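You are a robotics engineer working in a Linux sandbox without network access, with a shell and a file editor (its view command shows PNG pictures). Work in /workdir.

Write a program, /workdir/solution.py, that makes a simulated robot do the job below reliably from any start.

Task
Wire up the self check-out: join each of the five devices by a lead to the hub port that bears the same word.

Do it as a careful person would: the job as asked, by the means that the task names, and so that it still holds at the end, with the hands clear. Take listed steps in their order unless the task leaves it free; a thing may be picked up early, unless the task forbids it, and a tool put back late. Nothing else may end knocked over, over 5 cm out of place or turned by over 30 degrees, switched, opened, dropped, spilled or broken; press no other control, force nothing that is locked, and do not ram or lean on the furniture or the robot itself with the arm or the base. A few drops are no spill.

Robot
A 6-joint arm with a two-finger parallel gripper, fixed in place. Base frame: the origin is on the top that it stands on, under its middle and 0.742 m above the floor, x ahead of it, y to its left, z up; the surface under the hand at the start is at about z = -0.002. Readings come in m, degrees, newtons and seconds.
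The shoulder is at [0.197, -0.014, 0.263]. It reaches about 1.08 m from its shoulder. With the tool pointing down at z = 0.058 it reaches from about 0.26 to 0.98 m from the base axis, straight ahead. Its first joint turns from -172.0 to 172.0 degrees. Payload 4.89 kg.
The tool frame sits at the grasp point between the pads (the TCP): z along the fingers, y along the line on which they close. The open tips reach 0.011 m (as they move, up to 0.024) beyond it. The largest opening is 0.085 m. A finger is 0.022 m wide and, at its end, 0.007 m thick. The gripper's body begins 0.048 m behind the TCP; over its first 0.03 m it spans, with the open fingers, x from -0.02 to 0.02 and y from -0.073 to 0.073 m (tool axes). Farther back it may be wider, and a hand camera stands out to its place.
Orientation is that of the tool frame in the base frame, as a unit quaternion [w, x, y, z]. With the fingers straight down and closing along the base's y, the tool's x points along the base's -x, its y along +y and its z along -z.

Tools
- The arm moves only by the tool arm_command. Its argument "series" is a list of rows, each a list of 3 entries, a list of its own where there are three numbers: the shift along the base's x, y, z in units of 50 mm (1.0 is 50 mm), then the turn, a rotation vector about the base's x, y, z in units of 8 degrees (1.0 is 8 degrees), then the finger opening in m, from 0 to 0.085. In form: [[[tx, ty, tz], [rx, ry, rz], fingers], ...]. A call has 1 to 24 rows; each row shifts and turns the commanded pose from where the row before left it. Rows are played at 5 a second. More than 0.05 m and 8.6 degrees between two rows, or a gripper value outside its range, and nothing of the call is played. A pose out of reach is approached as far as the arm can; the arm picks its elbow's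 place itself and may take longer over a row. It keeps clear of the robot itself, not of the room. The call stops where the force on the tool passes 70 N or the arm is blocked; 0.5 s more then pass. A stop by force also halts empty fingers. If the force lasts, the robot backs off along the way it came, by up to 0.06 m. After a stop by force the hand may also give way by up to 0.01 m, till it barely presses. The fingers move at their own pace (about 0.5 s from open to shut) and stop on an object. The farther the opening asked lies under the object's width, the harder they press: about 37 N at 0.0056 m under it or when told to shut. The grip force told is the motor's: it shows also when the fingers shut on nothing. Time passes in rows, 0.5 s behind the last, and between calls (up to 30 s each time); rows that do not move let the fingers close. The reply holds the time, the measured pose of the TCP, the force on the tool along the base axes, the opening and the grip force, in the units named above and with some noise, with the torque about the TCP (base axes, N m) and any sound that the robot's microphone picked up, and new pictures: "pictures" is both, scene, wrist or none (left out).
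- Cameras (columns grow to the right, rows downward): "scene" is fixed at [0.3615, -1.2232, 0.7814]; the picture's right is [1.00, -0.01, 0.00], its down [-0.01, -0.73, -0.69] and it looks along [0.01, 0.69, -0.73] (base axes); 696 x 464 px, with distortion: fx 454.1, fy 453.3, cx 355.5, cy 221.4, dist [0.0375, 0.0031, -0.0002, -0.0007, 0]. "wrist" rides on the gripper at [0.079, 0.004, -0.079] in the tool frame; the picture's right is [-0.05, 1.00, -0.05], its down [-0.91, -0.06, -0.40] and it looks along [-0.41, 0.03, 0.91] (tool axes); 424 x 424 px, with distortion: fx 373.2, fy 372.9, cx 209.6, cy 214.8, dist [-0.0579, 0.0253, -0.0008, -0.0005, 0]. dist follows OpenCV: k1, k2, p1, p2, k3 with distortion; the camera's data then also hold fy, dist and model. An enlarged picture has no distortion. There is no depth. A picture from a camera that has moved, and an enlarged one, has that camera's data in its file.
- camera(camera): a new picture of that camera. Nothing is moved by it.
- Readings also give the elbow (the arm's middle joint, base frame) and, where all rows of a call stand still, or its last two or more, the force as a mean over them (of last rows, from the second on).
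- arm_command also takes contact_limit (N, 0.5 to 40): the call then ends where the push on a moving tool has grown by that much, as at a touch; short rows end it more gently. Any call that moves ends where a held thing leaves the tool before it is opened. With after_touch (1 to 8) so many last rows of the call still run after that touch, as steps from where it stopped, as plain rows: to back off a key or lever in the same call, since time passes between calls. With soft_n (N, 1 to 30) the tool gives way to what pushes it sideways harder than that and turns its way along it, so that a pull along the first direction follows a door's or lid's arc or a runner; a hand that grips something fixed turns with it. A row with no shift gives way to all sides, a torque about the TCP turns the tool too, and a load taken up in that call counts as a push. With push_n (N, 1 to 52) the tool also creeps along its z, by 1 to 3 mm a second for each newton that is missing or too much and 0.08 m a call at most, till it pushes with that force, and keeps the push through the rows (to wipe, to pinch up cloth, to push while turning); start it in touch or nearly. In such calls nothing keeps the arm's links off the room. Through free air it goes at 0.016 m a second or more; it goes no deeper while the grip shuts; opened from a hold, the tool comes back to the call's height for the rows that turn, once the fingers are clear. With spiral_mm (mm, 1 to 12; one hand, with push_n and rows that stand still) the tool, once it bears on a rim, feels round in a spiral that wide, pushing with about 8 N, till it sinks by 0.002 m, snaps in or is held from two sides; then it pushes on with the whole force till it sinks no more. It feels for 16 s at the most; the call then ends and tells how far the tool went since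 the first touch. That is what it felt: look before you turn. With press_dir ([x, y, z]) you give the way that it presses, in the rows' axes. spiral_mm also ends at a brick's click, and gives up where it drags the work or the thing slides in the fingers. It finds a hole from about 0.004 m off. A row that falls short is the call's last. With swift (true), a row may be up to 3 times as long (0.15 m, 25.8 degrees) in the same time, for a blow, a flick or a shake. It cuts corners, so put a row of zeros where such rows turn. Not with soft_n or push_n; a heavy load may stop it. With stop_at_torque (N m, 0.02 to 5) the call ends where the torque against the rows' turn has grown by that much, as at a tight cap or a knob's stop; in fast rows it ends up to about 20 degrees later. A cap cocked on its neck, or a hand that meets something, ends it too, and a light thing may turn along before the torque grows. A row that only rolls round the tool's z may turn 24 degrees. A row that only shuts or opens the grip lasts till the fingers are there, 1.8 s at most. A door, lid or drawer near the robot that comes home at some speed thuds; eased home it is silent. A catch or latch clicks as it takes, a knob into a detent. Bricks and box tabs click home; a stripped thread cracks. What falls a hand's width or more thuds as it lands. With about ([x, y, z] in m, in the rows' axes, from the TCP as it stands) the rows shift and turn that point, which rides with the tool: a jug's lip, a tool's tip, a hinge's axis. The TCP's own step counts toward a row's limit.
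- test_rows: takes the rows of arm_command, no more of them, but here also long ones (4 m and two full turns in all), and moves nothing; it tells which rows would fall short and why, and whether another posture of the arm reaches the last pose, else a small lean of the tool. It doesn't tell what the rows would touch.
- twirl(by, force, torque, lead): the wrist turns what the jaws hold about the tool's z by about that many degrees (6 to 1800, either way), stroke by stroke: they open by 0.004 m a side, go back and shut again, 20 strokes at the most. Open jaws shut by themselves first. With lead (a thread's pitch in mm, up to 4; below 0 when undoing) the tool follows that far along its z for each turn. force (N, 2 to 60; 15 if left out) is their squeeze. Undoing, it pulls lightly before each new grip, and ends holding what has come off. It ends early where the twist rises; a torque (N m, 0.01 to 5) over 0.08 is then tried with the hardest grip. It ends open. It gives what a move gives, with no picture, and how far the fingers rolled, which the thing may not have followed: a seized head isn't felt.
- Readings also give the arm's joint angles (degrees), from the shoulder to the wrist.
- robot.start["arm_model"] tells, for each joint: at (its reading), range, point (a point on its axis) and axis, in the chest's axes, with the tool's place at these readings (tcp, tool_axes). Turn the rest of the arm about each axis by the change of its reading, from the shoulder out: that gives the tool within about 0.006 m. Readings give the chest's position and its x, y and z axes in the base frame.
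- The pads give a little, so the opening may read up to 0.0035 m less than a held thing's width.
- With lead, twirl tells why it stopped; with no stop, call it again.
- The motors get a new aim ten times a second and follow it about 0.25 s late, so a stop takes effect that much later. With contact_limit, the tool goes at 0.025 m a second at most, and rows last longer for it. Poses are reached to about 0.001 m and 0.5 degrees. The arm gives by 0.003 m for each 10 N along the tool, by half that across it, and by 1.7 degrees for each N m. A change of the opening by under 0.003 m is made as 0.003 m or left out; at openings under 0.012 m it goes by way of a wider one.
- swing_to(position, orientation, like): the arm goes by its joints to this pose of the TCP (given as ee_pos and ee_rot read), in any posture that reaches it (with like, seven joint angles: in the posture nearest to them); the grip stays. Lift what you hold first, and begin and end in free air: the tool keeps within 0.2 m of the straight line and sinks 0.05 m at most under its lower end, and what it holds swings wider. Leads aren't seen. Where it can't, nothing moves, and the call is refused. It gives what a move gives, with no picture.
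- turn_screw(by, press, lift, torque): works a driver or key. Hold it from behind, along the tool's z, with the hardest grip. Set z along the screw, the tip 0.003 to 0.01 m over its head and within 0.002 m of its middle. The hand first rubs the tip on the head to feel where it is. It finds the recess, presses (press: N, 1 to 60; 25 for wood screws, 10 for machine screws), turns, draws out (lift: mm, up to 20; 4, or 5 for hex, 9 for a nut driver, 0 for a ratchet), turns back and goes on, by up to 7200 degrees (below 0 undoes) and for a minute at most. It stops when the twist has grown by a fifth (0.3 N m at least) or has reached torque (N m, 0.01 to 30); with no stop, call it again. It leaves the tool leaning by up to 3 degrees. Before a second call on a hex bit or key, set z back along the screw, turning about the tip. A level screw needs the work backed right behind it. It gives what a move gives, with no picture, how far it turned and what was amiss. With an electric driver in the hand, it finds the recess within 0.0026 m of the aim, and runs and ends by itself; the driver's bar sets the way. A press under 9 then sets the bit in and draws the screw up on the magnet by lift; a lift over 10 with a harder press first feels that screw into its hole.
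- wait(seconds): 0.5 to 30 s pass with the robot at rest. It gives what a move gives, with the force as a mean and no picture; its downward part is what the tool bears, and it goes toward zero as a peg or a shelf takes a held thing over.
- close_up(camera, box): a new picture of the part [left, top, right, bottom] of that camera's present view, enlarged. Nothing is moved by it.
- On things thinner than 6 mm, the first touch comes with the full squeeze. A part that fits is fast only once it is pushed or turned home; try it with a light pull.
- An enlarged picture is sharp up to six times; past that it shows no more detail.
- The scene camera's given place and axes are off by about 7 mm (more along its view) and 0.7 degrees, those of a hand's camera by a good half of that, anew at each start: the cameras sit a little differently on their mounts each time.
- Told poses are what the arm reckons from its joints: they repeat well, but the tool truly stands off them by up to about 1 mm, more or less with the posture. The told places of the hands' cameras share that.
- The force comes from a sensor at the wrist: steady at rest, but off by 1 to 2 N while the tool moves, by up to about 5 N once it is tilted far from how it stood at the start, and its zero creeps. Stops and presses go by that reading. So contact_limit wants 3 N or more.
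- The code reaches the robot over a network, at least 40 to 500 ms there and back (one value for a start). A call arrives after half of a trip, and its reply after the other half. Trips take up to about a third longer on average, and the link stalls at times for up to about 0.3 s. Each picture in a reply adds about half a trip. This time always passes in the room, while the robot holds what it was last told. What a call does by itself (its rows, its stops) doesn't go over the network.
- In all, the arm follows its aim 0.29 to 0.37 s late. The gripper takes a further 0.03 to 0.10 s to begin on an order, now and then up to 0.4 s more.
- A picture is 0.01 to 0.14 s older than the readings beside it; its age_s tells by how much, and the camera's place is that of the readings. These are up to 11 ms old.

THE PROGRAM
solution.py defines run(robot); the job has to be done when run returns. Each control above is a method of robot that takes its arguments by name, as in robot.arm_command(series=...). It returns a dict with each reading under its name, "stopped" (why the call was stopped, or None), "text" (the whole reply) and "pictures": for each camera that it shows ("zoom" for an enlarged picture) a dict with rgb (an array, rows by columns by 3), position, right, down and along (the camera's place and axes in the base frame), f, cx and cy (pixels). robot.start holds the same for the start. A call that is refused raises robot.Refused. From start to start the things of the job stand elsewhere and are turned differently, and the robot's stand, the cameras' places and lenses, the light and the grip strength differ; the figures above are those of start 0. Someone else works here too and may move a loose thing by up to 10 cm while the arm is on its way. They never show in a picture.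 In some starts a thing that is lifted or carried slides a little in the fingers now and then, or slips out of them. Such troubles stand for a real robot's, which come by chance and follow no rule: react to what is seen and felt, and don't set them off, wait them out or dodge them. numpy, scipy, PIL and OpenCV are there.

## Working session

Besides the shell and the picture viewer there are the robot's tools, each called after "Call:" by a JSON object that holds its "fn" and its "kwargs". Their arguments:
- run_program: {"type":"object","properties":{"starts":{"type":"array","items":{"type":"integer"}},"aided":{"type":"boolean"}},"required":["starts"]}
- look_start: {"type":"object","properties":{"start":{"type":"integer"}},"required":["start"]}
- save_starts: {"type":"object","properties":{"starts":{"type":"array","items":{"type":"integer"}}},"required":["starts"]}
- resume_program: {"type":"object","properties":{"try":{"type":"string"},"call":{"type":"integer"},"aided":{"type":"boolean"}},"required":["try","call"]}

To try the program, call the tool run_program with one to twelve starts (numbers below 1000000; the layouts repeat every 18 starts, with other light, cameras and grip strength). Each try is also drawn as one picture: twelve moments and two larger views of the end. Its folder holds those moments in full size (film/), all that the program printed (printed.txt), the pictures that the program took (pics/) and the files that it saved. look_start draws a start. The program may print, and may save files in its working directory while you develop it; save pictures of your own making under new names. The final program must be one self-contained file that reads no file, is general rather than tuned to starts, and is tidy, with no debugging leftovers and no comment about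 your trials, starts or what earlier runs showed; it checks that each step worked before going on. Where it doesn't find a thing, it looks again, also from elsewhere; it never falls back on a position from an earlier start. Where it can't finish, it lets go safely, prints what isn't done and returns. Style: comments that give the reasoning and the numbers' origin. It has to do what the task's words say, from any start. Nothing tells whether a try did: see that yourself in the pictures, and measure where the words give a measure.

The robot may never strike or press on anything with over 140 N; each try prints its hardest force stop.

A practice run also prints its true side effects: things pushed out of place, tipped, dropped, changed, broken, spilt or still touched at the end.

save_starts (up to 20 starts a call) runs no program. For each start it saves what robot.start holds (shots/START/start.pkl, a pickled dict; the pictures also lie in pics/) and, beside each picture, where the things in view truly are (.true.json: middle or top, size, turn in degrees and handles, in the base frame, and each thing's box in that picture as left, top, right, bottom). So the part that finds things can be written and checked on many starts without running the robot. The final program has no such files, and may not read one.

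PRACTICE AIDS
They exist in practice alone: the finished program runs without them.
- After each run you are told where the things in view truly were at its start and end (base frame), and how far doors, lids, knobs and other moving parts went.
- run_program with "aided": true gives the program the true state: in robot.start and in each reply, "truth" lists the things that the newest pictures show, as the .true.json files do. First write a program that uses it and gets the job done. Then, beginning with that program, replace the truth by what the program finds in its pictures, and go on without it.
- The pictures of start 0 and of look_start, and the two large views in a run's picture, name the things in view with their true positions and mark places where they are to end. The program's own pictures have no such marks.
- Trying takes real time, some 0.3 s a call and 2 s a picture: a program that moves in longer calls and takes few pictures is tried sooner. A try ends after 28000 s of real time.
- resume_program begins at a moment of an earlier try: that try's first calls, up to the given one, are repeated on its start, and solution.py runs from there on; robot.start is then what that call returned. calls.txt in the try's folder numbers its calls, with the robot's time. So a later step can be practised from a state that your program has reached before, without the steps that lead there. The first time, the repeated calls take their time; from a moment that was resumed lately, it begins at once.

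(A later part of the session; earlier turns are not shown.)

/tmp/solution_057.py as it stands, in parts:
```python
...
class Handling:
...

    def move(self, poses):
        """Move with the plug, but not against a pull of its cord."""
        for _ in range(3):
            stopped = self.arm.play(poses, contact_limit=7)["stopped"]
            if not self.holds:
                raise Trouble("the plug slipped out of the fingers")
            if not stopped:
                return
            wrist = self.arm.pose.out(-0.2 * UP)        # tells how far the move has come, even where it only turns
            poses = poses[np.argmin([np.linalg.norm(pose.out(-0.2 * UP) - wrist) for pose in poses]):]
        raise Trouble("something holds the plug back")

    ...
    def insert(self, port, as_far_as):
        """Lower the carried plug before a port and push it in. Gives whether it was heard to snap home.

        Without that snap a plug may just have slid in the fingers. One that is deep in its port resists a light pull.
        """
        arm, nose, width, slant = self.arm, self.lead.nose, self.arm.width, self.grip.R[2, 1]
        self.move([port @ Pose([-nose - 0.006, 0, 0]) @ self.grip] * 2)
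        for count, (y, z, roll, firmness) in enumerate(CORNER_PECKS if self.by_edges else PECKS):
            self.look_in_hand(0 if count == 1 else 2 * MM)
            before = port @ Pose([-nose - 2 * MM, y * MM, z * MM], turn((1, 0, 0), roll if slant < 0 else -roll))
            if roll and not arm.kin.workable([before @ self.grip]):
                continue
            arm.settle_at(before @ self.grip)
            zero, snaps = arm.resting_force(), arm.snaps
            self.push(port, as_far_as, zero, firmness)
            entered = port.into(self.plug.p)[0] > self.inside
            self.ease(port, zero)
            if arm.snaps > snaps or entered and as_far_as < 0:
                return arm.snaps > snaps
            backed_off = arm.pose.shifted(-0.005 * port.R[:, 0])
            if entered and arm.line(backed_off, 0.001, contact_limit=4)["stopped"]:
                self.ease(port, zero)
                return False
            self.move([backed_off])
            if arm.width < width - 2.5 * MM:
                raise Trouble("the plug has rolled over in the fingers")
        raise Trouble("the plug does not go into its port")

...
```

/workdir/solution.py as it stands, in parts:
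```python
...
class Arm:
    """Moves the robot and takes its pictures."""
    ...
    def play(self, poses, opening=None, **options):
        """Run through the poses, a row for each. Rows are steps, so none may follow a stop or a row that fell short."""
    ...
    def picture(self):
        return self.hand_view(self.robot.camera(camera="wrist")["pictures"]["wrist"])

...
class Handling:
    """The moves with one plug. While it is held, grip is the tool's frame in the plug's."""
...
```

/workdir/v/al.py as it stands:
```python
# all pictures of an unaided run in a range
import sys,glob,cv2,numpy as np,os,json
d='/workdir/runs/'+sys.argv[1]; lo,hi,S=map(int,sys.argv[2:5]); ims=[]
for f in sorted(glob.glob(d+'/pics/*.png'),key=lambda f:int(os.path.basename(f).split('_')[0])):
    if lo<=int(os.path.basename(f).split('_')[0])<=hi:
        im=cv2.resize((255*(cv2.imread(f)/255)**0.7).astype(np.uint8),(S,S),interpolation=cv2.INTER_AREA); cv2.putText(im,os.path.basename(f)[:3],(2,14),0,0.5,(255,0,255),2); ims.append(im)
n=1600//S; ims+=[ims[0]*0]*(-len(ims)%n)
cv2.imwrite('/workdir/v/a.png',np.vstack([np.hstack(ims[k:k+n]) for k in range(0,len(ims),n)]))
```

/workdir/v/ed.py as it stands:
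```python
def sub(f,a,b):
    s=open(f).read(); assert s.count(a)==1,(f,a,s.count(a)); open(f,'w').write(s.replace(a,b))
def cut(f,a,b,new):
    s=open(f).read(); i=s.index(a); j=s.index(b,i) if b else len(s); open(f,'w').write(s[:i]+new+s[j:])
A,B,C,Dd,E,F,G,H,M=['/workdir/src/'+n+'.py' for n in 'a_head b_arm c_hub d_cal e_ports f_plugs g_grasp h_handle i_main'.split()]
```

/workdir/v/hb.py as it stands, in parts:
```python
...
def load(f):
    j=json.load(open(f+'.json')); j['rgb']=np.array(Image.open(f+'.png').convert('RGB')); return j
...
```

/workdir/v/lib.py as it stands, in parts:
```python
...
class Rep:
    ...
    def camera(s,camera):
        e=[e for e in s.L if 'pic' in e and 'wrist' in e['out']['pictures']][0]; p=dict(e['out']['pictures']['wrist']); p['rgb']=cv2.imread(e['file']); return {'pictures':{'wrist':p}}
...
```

```bash
cd /workdir && export OMP_NUM_THREADS=1 && python3 - <<'E'
import glob,os,json
d='runs/058_start121620'
calls=[l.split() for l in open(d+'/calls.txt')]
pc=[c for c in calls if c[3] in('camera','close_up')]
fs=sorted(glob.glob(d+'/pics/*.png'),key=lambda f:int(os.path.basename(f).split('_')[0]))[2:]
for c,f in zip(pc,fs):
    j=json.load(open(f[:-4]+'.json')); p=j['position']
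    if 'zoom' in f and p[2]<0.17 and p[1]>-0.3 and int(c[0])>200:
        print(os.path.basename(f),p,[x[0]+':'+x[1]+x[3][:2] for x in calls[int(c[0])-1:int(c[0])+13]])
E
```

```text
249_zoom.png [0.152, -0.1672, 0.1675] ['217:246.4cl', '218:247.7ar', '219:248.7ar', '220:250.6ar', '221:251.8ar', '222:262.6ar', '223:265.6ar', '224:266.9ar', '225:269.3ar', '226:272.5ar', '227:272.7te', '228:274.1ar', '229:274.3ca', '230:276.0cl']
270_zoom.png [0.2076, -0.2437, 0.1358] ['235:282.7cl', '236:284.1ar', '237:285.1ar', '238:286.9ar', '239:288.2ar', '240:298.5ar', '241:300.3ar', '242:300.5cl', '243:301.7ar', '244:302.7ar', '245:304.0ar', '246:305.0ar', '247:306.1ar', '248:307.1ar']
278_zoom.png [0.2432, -0.1213, 0.1437] ['242:300.5cl', '243:301.7ar', '244:302.7ar', '245:304.0ar', '246:305.0ar', '247:306.1ar', '248:307.1ar', '249:308.2ar', '250:309.2ar', '251:310.3ar', '252:311.3ar', '253:312.4ar', '254:313.4ar', '255:314.2ar']
624_zoom.png [0.2444, -0.131, 0.1351] ['571:748.8cl', '572:750.2ar', '573:751.3ar', '574:753.1ar', '575:754.4ar', '576:759.8ar', '577:762.9ar', '578:764.1ar', '579:766.6ar', '580:768.8ar', '581:769.0te', '582:771.3ar', '583:771.5ca', '584:772.6cl']
641_zoom.png [0.2247, -0.1416, 0.1362] ['588:777.9cl', '589:779.2ar', '590:780.3ar', '591:782.1ar', '592:783.4ar', '593:788.6ar', '594:790.4ar', '595:790.6cl', '596:791.7ar', '597:792.8ar', '598:794.0ar', '599:795.1ar', '600:796.2ar', '601:797.2ar']
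649_zoom.png [0.241, -0.1208, 0.1427] ['595:790.6cl', '596:791.7ar', '597:792.8ar', '598:794.0ar', '599:795.1ar', '600:796.2ar', '601:797.2ar', '602:798.3ar', '603:799.4ar', '604:800.4ar', '605:801.5ar', '606:802.5ar', '607:803.6ar', '608:804.6ar']
```

```bash
cd /workdir && cat src/*.py > solution.py && cat >> solution.py <<'E'
_run=run
def run(robot):
    f=open('log.txt','w'); play=Arm.play; give=Handling.give_up; import sys
    def p(self,poses,opening=None,**o):
        r=play(self,poses,opening,**o)
        fr=sys._getframe(1); names=[]
        while fr and len(names)<4: names.append(fr.f_code.co_name); fr=fr.f_back
        print('/'.join(n for n in names if n not in('line','shift','carry_out','step','attempt')),(self.pose.p*1000).round(1),self.force,round(self.width*1000,1),self.snaps,o or '',(r['stopped'] or '')[:90],file=f,flush=True)
        return r
    def g(self):
        self.arm.picture(); robot.camera(camera='scene'); give(self); raise KeyError('end')
    Arm.play=p; Handling.give_up=g
    try: _run(robot)
    except KeyError: pass
E
```

```text
(no output)
```

Call:
{"fn": "resume_program", "kwargs": {"try": "058_start121620", "call": 1}}

```text
start 121620: the program ran to its end; ended at 813 s after 648 calls; force stops 0; side effects: none; picture: runs/059_start121620/film.png
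truly, at the start (base frame, m): grey lead middle [0.201, -0.317, -0.001]; grey plug middle [0.281, -0.37, 0.001], turned -90.0 degrees; grey plug middle [0.251, -0.252, 0.001], turned -83.0 degrees; black lead middle [0.083, -0.293, -0.001]; black plug middle [0.221, -0.414, 0.001], turned -87.0 degrees; black plug middle [0.179, -0.143, 0.001], turned -83.0 degrees; yellow lead middle [0.171, -0.664, -0.001]; yellow plug middle [0.306, -0.42, 0.002], turned -60.0 degrees; yellow plug middle [0.271, -0.888, 0.002], turned -110.0 degrees; blue lead middle [0.248, -0.639, -0.001]; blue plug middle [0.352, -0.487, 0.002], turned -66.0 degrees; blue plug middle [0.335, -0.715, 0.002], turned -58.0 degrees; red lead middle [0.256, -0.632, -0.001]; red plug middle [0.325, -0.573, 0.002], turned -78.0 degrees; red plug middle [0.299, -0.702, 0.002], turned -109.0 degrees
truly, at the end (base frame, m): grey lead middle [0.298, -0.317, 0.029]; grey plug middle [0.366, -0.373, 0.036], turned -87.0 degrees; grey plug middle [0.359, -0.254, 0.036], turned -87.0 degrees; black lead middle [0.251, -0.276, 0.011]; black plug middle [0.369, -0.421, 0.036], turned -87.0 degrees; black plug middle [0.352, -0.115, 0.037], turned -86.0 degrees; yellow lead middle [0.245, -0.683, 0.007]; yellow plug middle [0.373, -0.469, 0.036], turned -87.0 degrees; yellow plug middle [0.395, -0.888, 0.036], turned -87.0 degrees; blue lead middle [0.285, -0.649, 0.013]; blue plug middle [0.376, -0.517, 0.036], turned -87.0 degrees; blue plug middle [0.39, -0.77, 0.036], turned -86.0 degrees; red lead middle [0.322, -0.619, 0.032]; red plug middle [0.379, -0.565, 0.036], turned -87.0 degrees; red plug middle [0.384, -0.666, 0.037], turned -87.0 degrees
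All five leads are plugged in at both ends.
```

```bash
cd /workdir && cat src/*.py > solution.py; tail -32 runs/059*/log.txt | cut -c1-170
```

```text
push/insert [ 371.3 -889.9   58.6] [-0.9 -0.9  1.6] 15.1 9  
push/insert [ 372.3 -889.7   58.1] [-4.4  0.7  0.2] 15.1 9  
push/insert [ 372.7 -889.6   58.2] [-6.2  1.2  0.7] 15.1 9  
push/insert [ 374.  -889.3   58.3] [-6.6  0.6  1.1] 15.1 9  
push/insert [ 375.9 -889.1   58.1] [-5.6 -1.   1.1] 15.1 9  
push/insert [ 376.4 -889.2   58.1] [-8.8  1.8  0.8] 15.1 9  
push/insert [ 376.7 -888.8   58.2] [-9.6 -0.6  1.1] 15.1 9  
push/insert [ 377.5 -889.2   58.2] [-11.5  -0.8   1.1] 15.1 9  
push/insert [ 377.9 -889.3   58.3] [-14.    1.1   2.7] 15.1 9  
push/insert [ 379.  -889.1   58.5] [-14.9   0.4   0.6] 15.1 9  
push/insert [ 379.1 -889.1   58.6] [-17.1   0.5   0.4] 15.1 9  
push/insert [ 382.9 -888.7   58.5] [-12.9   1.5  -0.4] 15.1 10  
push/insert [ 382.9 -888.6   58.6] [-15.   -1.6  -0.7] 15.1 10  
ease/insert [ 382.9 -888.6   58.5] [-12.1  -0.1   1. ] 15.1 10  
ease/insert [ 382.8 -888.6   58.4] [-7.4 -1.9  1.3] 15.1 10  
ease/insert [ 382.8 -888.6   58.4] [-4.5 -1.7 -0.2] 15.1 10  
ease/insert [ 382.7 -888.7   58.3] [-4.3  1.4  1.1] 15.1 10  
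ease/insert [ 382.7 -888.7   58.2] [-1.9 -0.9  0.2] 15.1 10  
grip/release [ 382.7 -888.7   58.2] [-1.7 -0.4 -0.1] 25.2 10  
withdraw/release [ 370.5 -889.4   94.5] [-1.  -0.7  0.2] 25.2 10 {'contact_limit': 8} 
go_to/aim_camera/gap_at/inspect [ 414.5 -851.4  240.3] [ 0.4 -0.2  0.8] 84.8 10  
go_to/aim_camera/gap_at/inspect [ 419.6 -744.9  240.5] [ 0.7 -0.2  0.6] 84.8 10  
go_to/aim_camera/gap_at/inspect [ 412.7 -641.4  241.7] [0.6 0.3 0.5] 84.8 10  
go_to/aim_camera/gap_at/inspect [ 410.8 -539.3  178.8] [-0.3 -0.5  0.2] 84.8 10  
go_to/aim_camera/gap_at/inspect [ 407.6 -491.6  178.5] [ 0.4 -0.4 -0.3] 84.8 10  
go_to/aim_camera/gap_at/inspect [ 379.4 -542.9  182.8] [-0.1  0.2  0.1] 84.8 10  
go_to/aim_camera/gap_at/inspect [ 405.3 -442.9  178.9] [0.8 0.  0. ] 84.8 10  
go_to/aim_camera/gap_at/inspect [ 402.1 -395.4  177.8] [ 0.5 -0.4  0.4] 84.8 10  
go_to/aim_camera/gap_at/inspect [ 400.  -347.5  178.9] [ 0.6 -0.2  0.4] 84.8 10  
go_to/aim_camera/gap_at/inspect [ 391.8 -228.6  240.6] [0.4 0.1 0.1] 84.8 10  
go_to/aim_camera/gap_at/inspect [372.9 -77.9 241. ] [0.  0.3 0.2] 84.8 10  
go_to/aim_camera/run [ 278.6 -463.6  285.6] [0.4 0.4 0.5] 84.8 10  
```

```bash
cd /workdir && export OMP_NUM_THREADS=1 && sed -n '242,285p' runs/058_start121620/calls.txt | awk '{printf "%s:%s%s ", $1,$2,substr($4,1,2)}'; python3 v/al.py 058_start121620 243 325 200; awk '$3<-105 && $3>-125 && /push|ease|press/' runs/059*/log.txt | cut -c1-90 | head -34
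```

```text
242:300.5cl 243:301.7ar 244:302.7ar 245:304.0ar 246:305.0ar 247:306.1ar 248:307.1ar 249:308.2ar 250:309.2ar 251:310.3ar 252:311.3ar 253:312.4ar 254:313.4ar 255:314.2ar 256:315.0ar 257:315.9ar 258:318.1ar 259:319.2ar 260:320.4ar 261:322.9ar 262:323.8te 263:326.0ar 264:326.2ca 265:327.0cl 266:330.1te 267:333.4ar 268:334.8ar 269:335.0cl 270:336.3ar 271:337.4ar 272:339.3ar 273:340.5ar 274:345.4ar 275:347.2ar 276:347.4cl 277:348.5ar 278:349.6ar 279:350.8ar 280:351.9ar 281:353.0ar 282:354.0ar 283:355.1ar 284:356.1ar 285:357.2ar 
```

View /workdir/v/a.png

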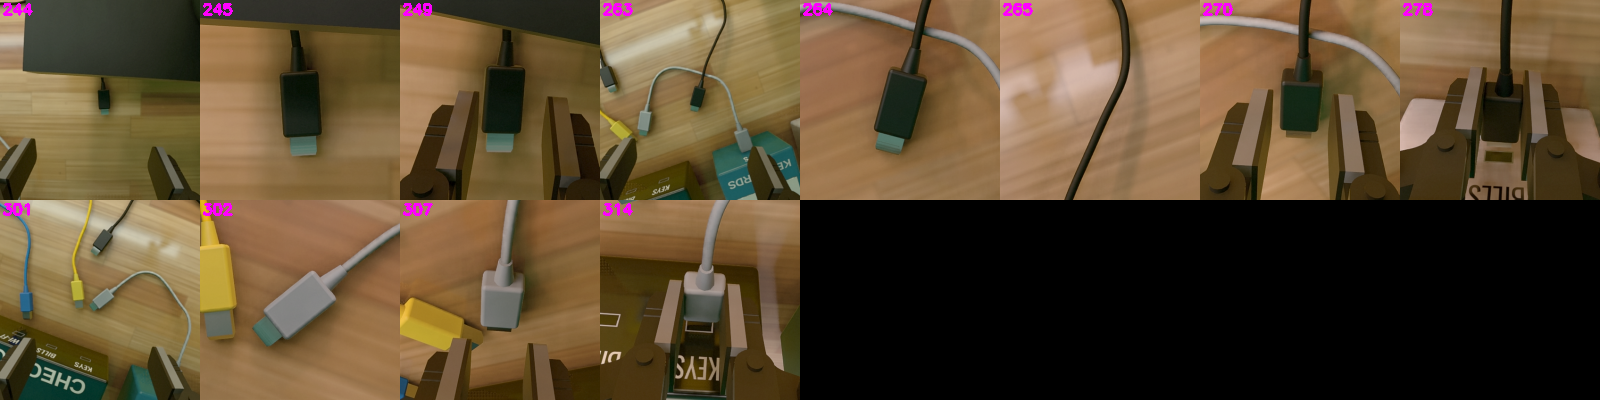

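```bash
cd /workdir && cat > solution.py <<'E'
def run(robot):
    print('\n'.join(l for l in robot.start['text'].splitlines() if not l.startswith(('chest','elbow','joints allow'))))
    robot.camera(camera='wrist'); robot.camera(camera='scene')
E
```

```text
(no output)
```

Call:
{"fn": "resume_program", "kwargs": {"try": "058_start121620", "call": 255}}

```text
start 121620: the program ran to its end; ended at 315 s after 2 calls; force stops 0; side effects: co black lead b is still touched; picture: runs/060_start121620/film.png
truly, at the start (base frame, m): grey lead middle [0.201, -0.317, -0.001]; grey plug middle [0.281, -0.37, 0.001], turned -90.0 degrees; grey plug middle [0.251, -0.252, 0.001], turned -83.0 degrees; black lead middle [0.083, -0.293, -0.001]; black plug middle [0.221, -0.414, 0.001], turned -87.0 degrees; black plug middle [0.179, -0.143, 0.001], turned -83.0 degrees; yellow lead middle [0.171, -0.664, -0.001]; yellow plug middle [0.306, -0.42, 0.002], turned -60.0 degrees; yellow plug middle [0.271, -0.888, 0.002], turned -110.0 degrees; blue lead middle [0.248, -0.639, -0.001]; blue plug middle [0.352, -0.487, 0.002], turned -66.0 degrees; blue plug middle [0.335, -0.715, 0.002], turned -58.0 degrees; red lead middle [0.256, -0.632, -0.001]; red plug middle [0.325, -0.573, 0.002], turned -78.0 degrees; red plug middle [0.299, -0.702, 0.002], turned -109.0 degrees
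truly, at the end (base frame, m): grey lead middle [0.271, -0.299, 0.009]; grey plug middle [0.3, -0.381, 0.001], turned -118.0 degrees; grey plug middle [0.359, -0.254, 0.036], turned -87.0 degrees; black lead middle [0.175, -0.252, 0.007]; black plug middle [0.222, -0.415, 0.001], turned -104.0 degrees; black plug middle [0.344, -0.115, 0.039], turned -87.0 degrees; yellow lead middle [0.171, -0.664, -0.001]; yellow plug middle [0.306, -0.42, 0.002], turned -60.0 degrees; yellow plug middle [0.271, -0.888, 0.002], turned -110.0 degrees; blue lead middle [0.248, -0.639, -0.001]; blue plug middle [0.352, -0.487, 0.002], turned -66.0 degrees; blue plug middle [0.335, -0.715, 0.002], turned -58.0 degrees; red lead middle [0.256, -0.632, -0.001]; red plug middle [0.325, -0.573, 0.002], turned -78.0 degrees; red plug middle [0.299, -0.702, 0.002], turned -109.0 degrees
clock: 314.2
ee_pos: [0.335, -0.1157, 0.0564]
ee_rot: [-0.004, -0.029, 1.0, -0.004]
ft_force: [2.2, -0.3, -10.0]
torque: [-0.08, 0.44, -0.02]
grip_width: 0.0172
grip_force: 40.7
joint angles: [-49.0, 10.9, 0.0, 156.3, 167.2, 90.6, -52.3]
stopped in row 1: the force on the tool changed by as much as was asked; the commanded pose now lies on the row's line, as far along as the tool got
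```

```bash
cd /workdir && cat src/*.py > solution.py; diff solution.py /tmp/solution_057.py && echo clean; grep -E 'insert|press' runs/059*/log.txt | grep -E ' -1[01][0-9]\.' | cut -c1-100 | head -40
```

```text
clean
move/insert [ 327.8 -116.2   56.5] [-0.1 -0.2  0.5] 17.2 1 {'contact_limit': 7} 
settle_at/insert [ 330.8 -114.6   56.7] [0.3 0.5 0.1] 17.2 1  
settle_at/insert [ 331.8 -114.9   56.2] [-0.5 -0.4 -0.1] 17.2 1  
resting_force/insert [ 331.8 -114.9   56.2] [-0.6 -0.2 -0.2] 17.2 1  
push/insert [ 333.1 -116.    56.8] [-0.1  0.1  0.2] 17.2 1  
push/insert [ 334.3 -115.4   57.2] [-1.2  0.6  0.8] 17.2 1  
push/insert [ 336.  -115.2   55.7] [ 0.5 -2.6 -7.2] 17.2 1  
push/insert [ 337.3 -115.1   55.6] [-6.5  3.9 12.3] 17.2 1  
push/insert [ 337.7 -115.    56.6] [-7.8  1.1  3. ] 17.2 1  
push/insert [ 337.8 -114.9   56.7] [-10.4  -2.5  -0.1] 17.2 1  
push/insert [ 338.5 -114.8   56.7] [-15.2  -0.7   2.3] 17.2 1  
push/insert [ 339.7 -114.7   56.3] [-17.1  -2.1   1.9] 17.2 1  
push/insert [ 341.3 -114.7   56.2] [-15.9  -1.    0.4] 17.2 1  
push/insert [ 341.5 -114.7   56.2] [-21.7  -2.   -0.3] 17.2 1  
push/insert [ 342.1 -114.4   56.1] [-19.7  -3.7  -0.8] 17.2 2  
push/insert [ 342.4 -114.6   55.9] [-24.4  -2.9  -0.9] 17.2 2  
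ease/insert [ 342.3 -114.6   55.8] [-12.3   1.1  -2.3] 17.2 2  
ease/insert [ 342.3 -114.6   55.6] [-4.9  2.5 -0.4] 17.2 2  
ease/insert [ 342.2 -114.6   55.6] [-0.3  0.6 -5.1] 17.2 2  
ease/insert [ 342.3 -114.6   55.6] [-0.3  0.1 -2.6] 17.2 2  
```

```bash
cd /workdir && python3 - <<'E'
exec(open('v/ed.py').read())
sub(H,'''    def move(self, poses):
''','''    def move(self, poses, most_force=7):
''')
sub(H,'''stopped = self.arm.play(poses, contact_limit=7)["stopped"]''','''stopped = self.arm.play(poses, contact_limit=most_force)["stopped"]''')
sub(H,'''            self.move([backed_off])
''','''            self.move([backed_off], 20)         # the nose may bind in the port's mouth
''')
E
cat src/*.py > solution.py; cp solution.py /tmp/solution_061.py; awk 'length>120' solution.py; python3 -c "
import solution; print('imports', [s%18 for s in (100008,101809,103610,105411,110814,114416,125222,127023,128824,130625,132420,134218)])"; python3 -m pyflakes solution.py 2>&1 | head; diff /tmp/solution_057.py solution.py; grep -n -E 'open\(|pickle|truth|print\(' solution.py
```

```text
imports [0, 1, 2, 3, 6, 8, 14, 15, 16, 17, 12, 10]
python3.13: No module named pyflakes
1503c1503
<     def move(self, poses):
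---
>     def move(self, poses, most_force=7):
1506c1506
<             stopped = self.arm.play(poses, contact_limit=7)["stopped"]
---
>             stopped = self.arm.play(poses, contact_limit=most_force)["stopped"]
1612c1612
<             self.move([backed_off])
---
>             self.move([backed_off], 20)         # the nose may bind in the port's mouth
418:            print("something holds a finger; giving way to it")
1668:            print(f"the {self.lead.name} lead: the fingers missed its cord")
1712:        print(trouble)
1865:            print(f"{end.name}: {trouble}")
1921:            print(f"{trouble}; looking again")
1929:        print(f"Not done: {trouble}. No lead has been touched.")
1934:    print("Not done: " + ", ".join(left) + "." if left else "All five leads are plugged in at both ends.")
```

Call:
{"fn": "run_program", "kwargs": {"starts": [100008,101809,103610,105411,110814,114416,125222,127023,128824,130625,132420,134218]}}

```text
start 100008: the program ran to its end; ended at 910 s after 624 calls; force stops 0; side effects: none; picture: runs/061_start100008/film.png
truly, at the start (base frame, m): grey lead middle [0.33, -0.25, 0.001]; grey plug middle [0.395, -0.307, 0.004], turned -95.0 degrees; grey plug middle [0.392, -0.221, 0.004], turned -117.0 degrees; black lead middle [0.248, -0.232, 0.001]; black plug middle [0.327, -0.394, 0.004], turned -102.0 degrees; black plug middle [0.397, -0.094, 0.004], turned -88.0 degrees; yellow lead middle [0.33, -0.689, 0.001]; yellow plug middle [0.438, -0.431, 0.004], turned -58.0 degrees; yellow plug middle [0.489, -0.922, 0.004], turned -98.0 degrees; blue lead middle [0.349, -0.699, 0.002]; blue plug middle [0.347, -0.53, 0.004], turned -48.0 degrees; blue plug middle [0.49, -0.728, 0.004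], turned -36.0 degrees; red lead middle [0.408, -0.613, 0.001]; red plug middle [0.434, -0.546, 0.004], turned -58.0 degrees; red plug middle [0.465, -0.594, 0.004], turned -25.0 degrees
truly, at the end (base frame, m): grey lead middle [0.399, -0.299, 0.033]; grey plug middle [0.475, -0.344, 0.038], turned -78.0 degrees; grey plug middle [0.449, -0.226, 0.038], turned -77.0 degrees; black lead middle [0.347, -0.264, 0.014]; black plug middle [0.485, -0.39, 0.038], turned -78.0 degrees; black plug middle [0.42, -0.089, 0.039], turned -78.0 degrees; yellow lead middle [0.402, -0.663, 0.01]; yellow plug middle [0.497, -0.436, 0.038], turned -78.0 degrees; yellow plug middle [0.585, -0.846, 0.038], turned -78.0 degrees; blue lead middle [0.439, -0.626, 0.015]; blue plug middle [0.507, -0.482, 0.038], turned -78.0 degrees; blue plug middle [0.561, -0.731, 0.038], turned -78.0 degrees; red lead middle [0.47, -0.591, 0.034]; red plug middle [0.517, -0.528, 0.038], turned -78.0 degrees; red plug middle [0.538, -0.629, 0.038], turned -78.0 degrees
All five leads are plugged in at both ends.

start 101809: the program ran to its end; ended at 1044 s after 805 calls; force stops 0; side effects: none; picture: runs/061_start101809/film.png
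truly, at the start (base frame, m): grey lead middle [0.216, -0.36, -0.007]; grey plug middle [0.272, -0.43, -0.004], turned -100.0 degrees; grey plug middle [0.286, -0.325, -0.004], turned -117.0 degrees; black lead middle [0.222, -0.287, -0.006]; black plug middle [0.328, -0.448, -0.004], turned -126.0 degrees; black plug middle [0.352, -0.196, -0.004], turned -110.0 degrees; yellow lead middle [0.041, -0.697, -0.007]; yellow plug middle [0.128, -0.441, -0.003], turned -104.0 degrees; yellow plug middle [0.155, -0.946, -0.003], turned -78.0 degrees; blue lead middle [0.123, -0.637, -0.007]; blue plug middle [0.212, -0.562, -0.003], turned -119.0 degrees; blue plug middle [0.236, -0.756, -0.003], turned -94.0 degrees; red lead middle [0.138, -0.663, -0.007]; red plug middle [0.18, -0.604, -0.003], turned -84.0 degrees; red plug middle [0.214, -0.703, -0.003], turned -85.0 degrees
truly, at the end (base frame, m): grey lead middle [0.285, -0.358, 0.026]; grey plug middle [0.34, -0.425, 0.032], turned -99.0 degrees; grey plug middle [0.358, -0.309, 0.031], turned -99.0 degrees; black lead middle [0.247, -0.307, 0.006]; black plug middle [0.333, -0.473, 0.032], turned -99.0 degrees; black plug middle [0.38, -0.17, 0.031], turned -98.0 degrees; yellow lead middle [0.147, -0.705, 0.002]; yellow plug middle [0.327, -0.521, 0.032], turned -99.0 degrees; yellow plug middle [0.263, -0.936, 0.031], turned -99.0 degrees; blue lead middle [0.206, -0.679, 0.008]; blue plug middle [0.32, -0.57, 0.031], turned -99.0 degrees; blue plug middle [0.282, -0.82, 0.031], turned -99.0 degrees; red lead middle [0.246, -0.658, 0.028]; red plug middle [0.313, -0.617, 0.031], turned -99.0 degrees; red plug middle [0.297, -0.717, 0.032], turned -99.0 degrees
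All five leads are plugged in at both ends.

start 103610: the program ran to its end; ended at 1175 s after 926 calls; force stops 0; side effects: none; picture: runs/061_start103610/film.png
truly, at the start (base frame, m): grey lead middle [0.749, -0.308, -0.001]; grey plug middle [0.718, -0.368, 0.002], turned -159.0 degrees; grey plug middle [0.771, -0.377, 0.002], turned 153.0 degrees; black lead middle [0.744, -0.216, -0.001]; black plug middle [0.622, -0.349, 0.002], turned -167.0 degrees; black plug middle [0.882, -0.347, 0.002], turned -168.0 degrees; yellow lead middle [0.327, -0.127, -0.001]; yellow plug middle [0.581, -0.211, 0.003], turned -106.0 degrees; yellow plug middle [0.218, -0.297, 0.003], turned -151.0 degrees; blue lead middle [0.413, -0.186, -0.001]; blue plug middle [0.503, -0.302, 0.003], turned 159.0 degrees; blue plug middle [0.294, -0.269, 0.003], turned -178.0 degrees; red lead middle [0.402, -0.326, -0.001]; red plug middle [0.396, -0.404, 0.002], turned 138.0 degrees; red plug middle [0.314, -0.324, 0.002], turned 113.0 degrees
truly, at the end (base frame, m): grey lead middle [0.706, -0.397, 0.032]; grey plug middle [0.642, -0.456, 0.038], turned 175.0 degrees; grey plug middle [0.757, -0.468, 0.038], turned 174.0 degrees; black lead middle [0.768, -0.346, 0.013]; black plug middle [0.593, -0.451, 0.038], turned 174.0 degrees; black plug middle [0.897, -0.483, 0.038], turned 174.0 degrees; yellow lead middle [0.341, -0.279, 0.008]; yellow plug middle [0.544, -0.447, 0.038], turned 174.0 degrees; yellow plug middle [0.126, -0.403, 0.038], turned 174.0 degrees; blue lead middle [0.377, -0.337, 0.014]; blue plug middle [0.494, -0.442, 0.038], turned 174.0 degrees; blue plug middle [0.243, -0.416, 0.038], turned 174.0 degrees; red lead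 middle [0.402, -0.371, 0.033]; red plug middle [0.445, -0.437, 0.038], turned 174.0 degrees; red plug middle [0.347, -0.426, 0.038], turned 174.0 degrees
found 9 ports in place of ten; looking again
All five leads are plugged in at both ends.

start 105411: the program ran to its end; ended at 1025 s after 706 calls; force stops 0; side effects: none; picture: runs/061_start105411/film.png
truly, at the start (base frame, m): grey lead middle [0.706, -0.464, -0.006]; grey plug middle [0.629, -0.464, -0.003], turned 121.0 degrees; grey plug middle [0.659, -0.519, -0.003], turned 99.0 degrees; black lead middle [0.715, -0.395, -0.006]; black plug middle [0.549, -0.464, -0.003], turned 150.0 degrees; black plug middle [0.807, -0.545, -0.003], turned 158.0 degrees; yellow lead middle [0.312, -0.27, -0.006]; yellow plug middle [0.495, -0.438, -0.002], turned 159.0 degrees; yellow plug middle [0.097, -0.332, -0.002], turned -172.0 degrees; blue lead middle [0.34, -0.263, -0.004]; blue plug middle [0.452, -0.37, -0.002], turned -172.0 degrees; blue plug middle [0.209, -0.363, -0.002], turned 169.0 degrees; red lead middle [0.316, -0.324, -0.006]; red plug middle [0.364, -0.386, -0.003], turned -179.0 degrees; red plug middle [0.276, -0.382, -0.003], turned -170.0 degrees
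truly, at the end (base frame, m): grey lead middle [0.619, -0.502, 0.026]; grey plug middle [0.548, -0.552, 0.032], turned 167.0 degrees; grey plug middle [0.663, -0.579, 0.032], turned 167.0 degrees; black lead middle [0.668, -0.472, 0.006]; black plug middle [0.501, -0.541, 0.032], turned 167.0 degrees; black plug middle [0.8, -0.612, 0.032], turned 167.0 degrees; yellow lead middle [0.274, -0.392, 0.01]; yellow plug middle [0.454, -0.532, 0.032], turned 167.0 degrees; yellow plug middle [0.045, -0.436, 0.032], turned 166.0 degrees; blue lead middle [0.308, -0.399, 0.008]; blue plug middle [0.406, -0.521, 0.032], turned 167.0 degrees; blue plug middle [0.16, -0.464, 0.032], turned 166.0 degrees; red lead middle [0.323, -0.441, 0.024]; red plug middle [0.36, -0.511, 0.032], turned 167.0 degrees; red plug middle [0.261, -0.487, 0.032], turned 167.0 degrees
All five leads are plugged in at both ends.

start 110814: the program ran to its end; ended at 782 s after 725 calls; force stops 0; side effects: none; picture: runs/061_start110814/film.png
truly, at the start (base frame, m): grey lead middle [0.703, -0.462, 0.001]; grey plug middle [0.622, -0.421, 0.004], turned 99.0 degrees; grey plug middle [0.654, -0.521, 0.004], turned 91.0 degrees; black lead middle [0.683, -0.349, 0.002]; black plug middle [0.481, -0.397, 0.004], turned 145.0 degrees; black plug middle [0.812, -0.506, 0.004], turned 177.0 degrees; yellow lead middle [0.347, -0.294, 0.002]; yellow plug middle [0.536, -0.469, 0.005], turned 167.0 degrees; yellow plug middle [0.115, -0.369, 0.005], turned 166.0 degrees; blue lead middle [0.337, -0.297, 0.004]; blue plug middle [0.405, -0.411, 0.005], turned 145.0 degrees; blue plug middle [0.19, -0.373, 0.005], turned 158.0 degrees; red lead middle [0.264, -0.365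, 0.001]; red plug middle [0.303, -0.436, 0.004], turned 174.0 degrees; red plug middle [0.208, -0.409, 0.004], turned 173.0 degrees
truly, at the end (base frame, m): grey lead middle [0.605, -0.504, 0.033]; grey plug middle [0.531, -0.551, 0.038], turned 165.0 degrees; black lead middle [0.664, -0.474, 0.014]; black plug middle [0.486, -0.539, 0.039], turned 165.0 degrees; black plug middle [0.784, -0.617, 0.037], turned 166.0 degrees; yellow lead middle [0.281, -0.349, 0.01]; yellow plug middle [0.44, -0.529, 0.038], turned 166.0 degrees; yellow plug middle [0.034, -0.424, 0.038], turned 165.0 degrees; blue lead middle [0.294, -0.392, 0.015]; blue plug middle [0.395, -0.518, 0.038], turned 166.0 degrees; blue plug middle [0.147, -0.454, 0.038], turned 165.0 degrees; red lead middle [0.314, -0.437, 0.034]; red plug middle [0.35, -0.507, 0.038], turned 166.0 degrees; red plug middle [0.248, -0.479, 0.038], turned 165.0 degrees
All five leads are plugged in at both ends.

start 114416: the program ran to its end; ended at 879 s after 691 calls; force stops 0; side effects: none; picture: runs/061_start114416/film.png
truly, at the start (base frame, m): grey lead middle [0.266, -0.335, -0.003]; grey plug middle [0.35, -0.366, 0.0], turned -99.0 degrees; grey plug middle [0.314, -0.285, 0.0], turned -86.0 degrees; black lead middle [0.231, -0.289, -0.003]; black plug middle [0.352, -0.433, 0.0], turned -86.0 degrees; black plug middle [0.329, -0.129, 0.0], turned -86.0 degrees; yellow lead middle [0.291, -0.736, -0.002]; yellow plug middle [0.383, -0.576, 0.001], turned -94.0 degrees; yellow plug middle [0.489, -0.931, 0.0], turned -99.0 degrees; blue lead middle [0.252, -0.686, -0.001]; blue plug middle [0.365, -0.548, 0.0], turned -81.0 degrees; blue plug middle [0.332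, -0.792, 0.001], turned -68.0 degrees; red lead middle [0.373, -0.71, -0.003]; red plug middle [0.403, -0.635, 0.0], turned -57.0 degrees; red plug middle [0.443, -0.724, 0.0], turned -56.0 degrees
truly, at the end (base frame, m): grey lead middle [0.394, -0.343, 0.027]; grey plug middle [0.462, -0.398, 0.033], turned -86.0 degrees; grey plug middle [0.453, -0.276, 0.033], turned -86.0 degrees; black lead middle [0.346, -0.297, 0.008]; black plug middle [0.465, -0.444, 0.034], turned -86.0 degrees; black plug middle [0.443, -0.136, 0.032], turned -86.0 degrees; yellow lead middle [0.363, -0.71, 0.007]; yellow plug middle [0.471, -0.491, 0.033], turned -86.0 degrees; yellow plug middle [0.5, -0.909, 0.033], turned -86.0 degrees; blue lead middle [0.384, -0.67, 0.012]; blue plug middle [0.474, -0.537, 0.033], turned -86.0 degrees; blue plug middle [0.493, -0.791, 0.033], turned -86.0 degrees; red lead middle [0.423, -0.639, 0.029]; red plug middle [0.478, -0.583, 0.034], turned -86.0 degrees; red plug middle [0.484, -0.688, 0.033], turned -86.0 degrees
All five leads are plugged in at both ends.

start 125222: the program ran to its end; ended at 946 s after 616 calls; force stops 0; side effects: none; picture: runs/061_start125222/film.png
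truly, at the start (base frame, m): grey lead middle [0.212, -0.368, 0.001]; grey plug middle [0.287, -0.412, 0.004], turned -78.0 degrees; grey plug middle [0.264, -0.299, 0.004], turned -79.0 degrees; black lead middle [0.137, -0.401, 0.001]; black plug middle [0.296, -0.496, 0.004], turned -36.0 degrees; black plug middle [0.174, -0.23, 0.004], turned -68.0 degrees; yellow lead middle [0.112, -0.707, 0.001]; yellow plug middle [0.142, -0.568, 0.005], turned -133.0 degrees; yellow plug middle [0.332, -0.885, 0.005], turned -95.0 degrees; blue lead middle [0.217, -0.669, 0.002]; blue plug middle [0.318, -0.55, 0.005], turned -93.0 degrees; blue plug middle [0.321, -0.805, 0.005], turned -102.0 degrees; red lead middle [0.221, -0.743, 0.002]; red plug middle [0.226, -0.658, 0.005], turned -35.0 degrees; red plug middle [0.279, -0.731, 0.005], turned -22.0 degrees
truly, at the end (base frame, m): grey lead middle [0.269, -0.361, 0.032]; grey plug middle [0.336, -0.418, 0.038], turned -87.0 degrees; grey plug middle [0.329, -0.296, 0.037], turned -86.0 degrees; black lead middle [0.221, -0.301, 0.014]; black plug middle [0.34, -0.465, 0.039], turned -86.0 degrees; black plug middle [0.321, -0.156, 0.038], turned -86.0 degrees; yellow lead middle [0.215, -0.735, 0.01]; yellow plug middle [0.345, -0.511, 0.038], turned -87.0 degrees; yellow plug middle [0.37, -0.93, 0.038], turned -87.0 degrees; blue lead middle [0.26, -0.691, 0.016]; blue plug middle [0.348, -0.557, 0.038], turned -86.0 degrees; blue plug middle [0.364, -0.812, 0.038], turned -86.0 degrees; red lead middle [0.297, -0.66, 0.033]; red plug middle [0.351, -0.603, 0.038], turned -86.0 degrees; red plug middle [0.356, -0.708, 0.038], turned -86.0 degrees
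All five leads are plugged in at both ends.

start 127023: the program ran to its end; ended at 1060 s after 675 calls; force stops 0; side effects: none; picture: runs/061_start127023/film.png
truly, at the start (base frame, m): grey lead middle [0.15, -0.372, -0.002]; grey plug middle [0.164, -0.45, -0.001], turned -124.0 degrees; grey plug middle [0.253, -0.345, -0.001], turned -85.0 degrees; black lead middle [0.175, -0.301, -0.001]; black plug middle [0.351, -0.435, -0.001], turned -95.0 degrees; black plug middle [0.208, -0.137, -0.001], turned -99.0 degrees; yellow lead middle [0.217, -0.696, -0.004]; yellow plug middle [0.326, -0.453, 0.0], turned -90.0 degrees; yellow plug middle [0.373, -0.871, 0.0], turned -86.0 degrees; blue lead middle [0.306, -0.675, -0.004]; blue plug middle [0.401, -0.559, 0.0], turned -88.0 degrees; blue plug middle [0.424, -0.77, 0.0], turned -80.0 degrees; red lead middle [0.298, -0.679, -0.004]; red plug middle [0.354, -0.646, 0.0], turned -112.0 degrees; red plug middle [0.355, -0.703, 0.0], turned -58.0 degrees
truly, at the end (base frame, m): grey lead middle [0.305, -0.317, 0.027]; grey plug middle [0.379, -0.365, 0.035], turned -82.0 degrees; grey plug middle [0.36, -0.25, 0.035], turned -80.0 degrees; black lead middle [0.254, -0.291, 0.014]; black plug middle [0.388, -0.414, 0.035], turned -81.0 degrees; black plug middle [0.337, -0.112, 0.034], turned -81.0 degrees; yellow lead middle [0.303, -0.708, 0.006]; yellow plug middle [0.398, -0.462, 0.035], turned -81.0 degrees; yellow plug middle [0.467, -0.876, 0.035], turned -81.0 degrees; blue lead middle [0.33, -0.651, 0.011]; blue plug middle [0.406, -0.51, 0.035], turned -80.0 degrees; blue plug middle [0.447, -0.76, 0.035], turned -81.0 degrees; red lead middle [0.363, -0.617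, 0.029]; red plug middle [0.414, -0.558, 0.035], turned -81.0 degrees; red plug middle [0.431, -0.657, 0.035], turned -80.0 degrees
All five leads are plugged in at both ends.

start 128824: the program ran to its end; ended at 757 s after 628 calls; force stops 0; side effects: none; picture: runs/061_start128824/film.png
truly, at the start (base frame, m): grey lead middle [0.715, -0.233, -0.001]; grey plug middle [0.694, -0.315, 0.002], turned -152.0 degrees; grey plug middle [0.798, -0.267, 0.002], turned -149.0 degrees; black lead middle [0.731, -0.195, -0.001]; black plug middle [0.59, -0.35, 0.002], turned 178.0 degrees; black plug middle [0.935, -0.243, 0.002], turned -129.0 degrees; yellow lead middle [0.328, -0.208, -0.001]; yellow plug middle [0.574, -0.293, 0.003], turned -167.0 degrees; yellow plug middle [0.169, -0.375, 0.003], turned -137.0 degrees; blue lead middle [0.42, -0.238, -0.001]; blue plug middle [0.542, -0.33, 0.003], turned -174.0 degrees; blue plug middle [0.293, -0.355, 0.003], turned 163.0 degrees; red lead middle [0.328, -0.268, 0.001]; red plug middle [0.394, -0.265, 0.002], turned -131.0 degrees; red plug middle [0.371, -0.324, 0.002], turned -102.0 degrees
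truly, at the end (base frame, m): grey lead middle [0.708, -0.313, 0.031]; grey plug middle [0.655, -0.383, 0.037], turned -176.0 degrees; grey plug middle [0.771, -0.374, 0.037], turned -176.0 degrees; black lead middle [0.758, -0.268, 0.011]; black plug middle [0.606, -0.387, 0.037], turned -176.0 degrees; black plug middle [0.911, -0.363, 0.037], turned -176.0 degrees; yellow lead middle [0.335, -0.264, 0.008]; yellow plug middle [0.557, -0.393, 0.037], turned -176.0 degrees; yellow plug middle [0.138, -0.425, 0.037], turned -175.0 degrees; blue lead middle [0.373, -0.31, 0.012]; blue plug middle [0.508, -0.397, 0.037], turned -176.0 degrees; blue plug middle [0.255, -0.416, 0.037], turned -175.0 degrees; red lead middle [0.405, -0.344, 0.034]; red plug middle [0.459, -0.401, 0.037], turned -176.0 degrees; red plug middle [0.36, -0.408, 0.038], turned -176.0 degrees
All five leads are plugged in at both ends.

start 130625: the program ran to its end; ended at 1071 s after 657 calls; force stops 0; side effects: none; picture: runs/061_start130625/film.png
truly, at the start (base frame, m): grey lead middle [0.718, -0.229, -0.003]; grey plug middle [0.655, -0.293, -0.003], turned 179.0 degrees; grey plug middle [0.809, -0.282, -0.004], turned -143.0 degrees; black lead middle [0.771, -0.237, -0.006]; black plug middle [0.662, -0.391, -0.004], turned -161.0 degrees; black plug middle [0.951, -0.293, -0.004], turned -161.0 degrees; yellow lead middle [0.364, -0.16, -0.006]; yellow plug middle [0.545, -0.282, -0.003], turned 160.0 degrees; yellow plug middle [0.169, -0.302, -0.003], turned -164.0 degrees; blue lead middle [0.347, -0.241, -0.006]; blue plug middle [0.506, -0.326, -0.003], turned -159.0 degrees; blue plug middle [0.221, -0.344, -0.003], turned -174.0 degrees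; red lead middle [0.401, -0.226, -0.003]; red plug middle [0.456, -0.292, -0.003], turned -168.0 degrees; red plug middle [0.366, -0.275, -0.003], turned -161.0 degrees
truly, at the end (base frame, m): grey lead middle [0.73, -0.358, 0.025]; grey plug middle [0.667, -0.42, 0.031], turned 178.0 degrees; grey plug middle [0.788, -0.424, 0.03], turned 179.0 degrees; black lead middle [0.777, -0.315, 0.006]; black plug middle [0.62, -0.419, 0.03], turned 178.0 degrees; black plug middle [0.928, -0.429, 0.03], turned 178.0 degrees; yellow lead middle [0.371, -0.267, 0.002]; yellow plug middle [0.573, -0.419, 0.03], turned 178.0 degrees; yellow plug middle [0.154, -0.405, 0.03], turned 178.0 degrees; blue lead middle [0.402, -0.317, 0.007]; blue plug middle [0.527, -0.418, 0.03], turned 178.0 degrees; blue plug middle [0.271, -0.41, 0.03], turned 179.0 degrees; red lead middle [0.43, -0.356, 0.027]; red plug middle [0.48, -0.416, 0.031], turned 178.0 degrees; red plug middle [0.375, -0.413, 0.03], turned 178.0 degrees
All five leads are plugged in at both ends.

start 132420: the program ran to its end; ended at 703 s after 604 calls; force stops 0; side effects: none; picture: runs/061_start132420/film.png
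truly, at the start (base frame, m): grey lead middle [0.201, -0.317, -0.001]; grey plug middle [0.281, -0.37, 0.001], turned -90.0 degrees; grey plug middle [0.251, -0.252, 0.001], turned -83.0 degrees; black lead middle [0.083, -0.293, -0.001]; black plug middle [0.222, -0.414, 0.001], turned -87.0 degrees; black plug middle [0.179, -0.143, 0.001], turned -83.0 degrees; yellow lead middle [0.172, -0.664, -0.001]; yellow plug middle [0.306, -0.42, 0.002], turned -60.0 degrees; yellow plug middle [0.271, -0.888, 0.002], turned -110.0 degrees; blue lead middle [0.248, -0.639, -0.001]; blue plug middle [0.352, -0.487, 0.002], turned -66.0 degrees; blue plug middle [0.335, -0.715, 0.002], turned -58.0 degrees; red lead middle [0.256, -0.632, -0.001]; red plug middle [0.326, -0.573, 0.002], turned -78.0 degrees; red plug middle [0.299, -0.702, 0.002], turned -109.0 degrees
truly, at the end (base frame, m): grey lead middle [0.298, -0.317, 0.03]; grey plug middle [0.366, -0.373, 0.037], turned -87.0 degrees; grey plug middle [0.359, -0.254, 0.036], turned -87.0 degrees; black lead middle [0.25, -0.276, 0.009]; black plug middle [0.368, -0.421, 0.035], turned -88.0 degrees; black plug middle [0.352, -0.115, 0.036], turned -86.0 degrees; yellow lead middle [0.245, -0.683, 0.007]; yellow plug middle [0.373, -0.469, 0.036], turned -86.0 degrees; yellow plug middle [0.396, -0.888, 0.037], turned -87.0 degrees; blue lead middle [0.285, -0.648, 0.013]; blue plug middle [0.376, -0.517, 0.036], turned -87.0 degrees; blue plug middle [0.39, -0.77, 0.037], turned -87.0 degrees; red lead middle [0.322, -0.618, 0.032]; red plug middle [0.379, -0.565, 0.036], turned -87.0 degrees; red plug middle [0.384, -0.666, 0.036], turned -87.0 degrees
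All five leads are plugged in at both ends.

start 134218: the program ran to its end; ended at 891 s after 732 calls; force stops 0; side effects: none; picture: runs/061_start134218/film.png
truly, at the start (base frame, m): grey lead middle [0.769, -0.269, -0.007]; grey plug middle [0.744, -0.356, -0.004], turned -171.0 degrees; grey plug middle [0.807, -0.313, -0.004], turned 168.0 degrees; black lead middle [0.701, -0.298, -0.006]; black plug middle [0.622, -0.43, -0.004], turned -114.0 degrees; black plug middle [0.917, -0.307, -0.004], turned -145.0 degrees; yellow lead middle [0.386, -0.234, -0.007]; yellow plug middle [0.59, -0.369, -0.003], turned 159.0 degrees; yellow plug middle [0.086, -0.329, -0.003], turned 133.0 degrees; blue lead middle [0.403, -0.268, -0.007]; blue plug middle [0.482, -0.342, -0.003], turned 127.0 degrees; blue plug middle [0.272, -0.378, -0.003], turned 174.0 degrees; red lead middle [0.398, -0.291, -0.007]; red plug middle [0.447, -0.335, -0.004], turned -176.0 degrees; red plug middle [0.367, -0.368, -0.004], turned -180.0 degrees
truly, at the end (base frame, m): grey lead middle [0.7, -0.365, 0.024]; grey plug middle [0.64, -0.43, 0.03], turned -180.0 degrees; grey plug middle [0.762, -0.428, 0.03], turned -179.0 degrees; black lead middle [0.746, -0.318, 0.005]; black plug middle [0.593, -0.43, 0.03], turned -179.0 degrees; black plug middle [0.902, -0.428, 0.03], turned -180.0 degrees; yellow lead middle [0.338, -0.29, 0.002]; yellow plug middle [0.547, -0.432, 0.03], turned -180.0 degrees; yellow plug middle [0.127, -0.435, 0.03], turned -180.0 degrees; blue lead middle [0.367, -0.336, 0.007]; blue plug middle [0.5, -0.433, 0.03], turned -180.0 degrees; red lead middle [0.4, -0.375, 0.026]; red plug middle [0.453, -0.433, 0.03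], turned -179.0 degrees; red plug middle [0.349, -0.433, 0.03], turned 180.0 degrees
All five leads are plugged in at both ends.
```

```bash
cd /workdir && cat src/*.py | diff - solution.py && echo same && ls -d */061* 2>/dev/null; ls; cat v/end.py; cat v/al.py; cat v/pk.py
```

```text
same
runs/061_start100008
runs/061_start101809
runs/061_start103610
runs/061_start105411
runs/061_start110814
runs/061_start114416
runs/061_start125222
runs/061_start127023
runs/061_start128824
runs/061_start130625
runs/061_start132420
runs/061_start134218
dev
pics
runs
shots
solution.py
src
start0
v
# the last ten enlarged pictures of each run: the final look at each port
import sys,glob,cv2,numpy as np,os
rows=[]
for d in sorted(glob.glob('/workdir/runs/%s_*'%sys.argv[1])):
    fs=sorted(glob.glob(d+'/pics/*.png'),key=lambda f:int(os.path.basename(f).split('_')[0]))[-10:]
    r=np.hstack([cv2.resize((255*(cv2.imread(f)/255)**0.75).astype(np.uint8),(150,150),interpolation=cv2.INTER_AREA) for f in fs]); cv2.putText(r,d.split('start')[1],(2,14),0,0.5,(255,0,255),2); rows.append(r)
cv2.imwrite('/workdir/v/a.png',np.vstack(rows))
# all pictures of an unaided run in a range
import sys,glob,cv2,numpy as np,os,json
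d='/workdir/runs/'+sys.argv[1]; lo,hi,S=map(int,sys.argv[2:5]); ims=[]
for f in sorted(glob.glob(d+'/pics/*.png'),key=lambda f:int(os.path.basename(f).split('_')[0])):
    if lo<=int(os.path.basename(f).split('_')[0])<=hi:
        im=cv2.resize((255*(cv2.imread(f)/255)**0.7).astype(np.uint8),(S,S),interpolation=cv2.INTER_AREA); cv2.putText(im,os.path.basename(f)[:3],(2,14),0,0.5,(255,0,255),2); ims.append(im)
n=1600//S; ims+=[ims[0]*0]*(-len(ims)%n)
cv2.imwrite('/workdir/v/a.png',np.vstack([np.hstack(ims[k:k+n]) for k in range(0,len(ims),n)]))
# picked pictures of a run: pk.py RUNDIR SIZE n...
import sys,glob,cv2,numpy as np
d='/workdir/runs/'+sys.argv[1]; S=int(sys.argv[2]); ims=[]
for n in sys.argv[3:]:
    f=glob.glob(d+'/pics/%03d_*.png'%int(n))[0]
    im=cv2.resize((255*(cv2.imread(f)/255)**0.75).astype(np.uint8),(S,S),interpolation=cv2.INTER_AREA); cv2.putText(im,n,(2,14),0,0.5,(255,0,255),2); ims.append(im)
n=1600//S; ims+=[ims[0]*0]*(-len(ims)%n)
cv2.imwrite('/workdir/v/a.png',np.vstack([np.hstack(ims[k:k+n]) for k in range(0,len(ims),n)]))
```

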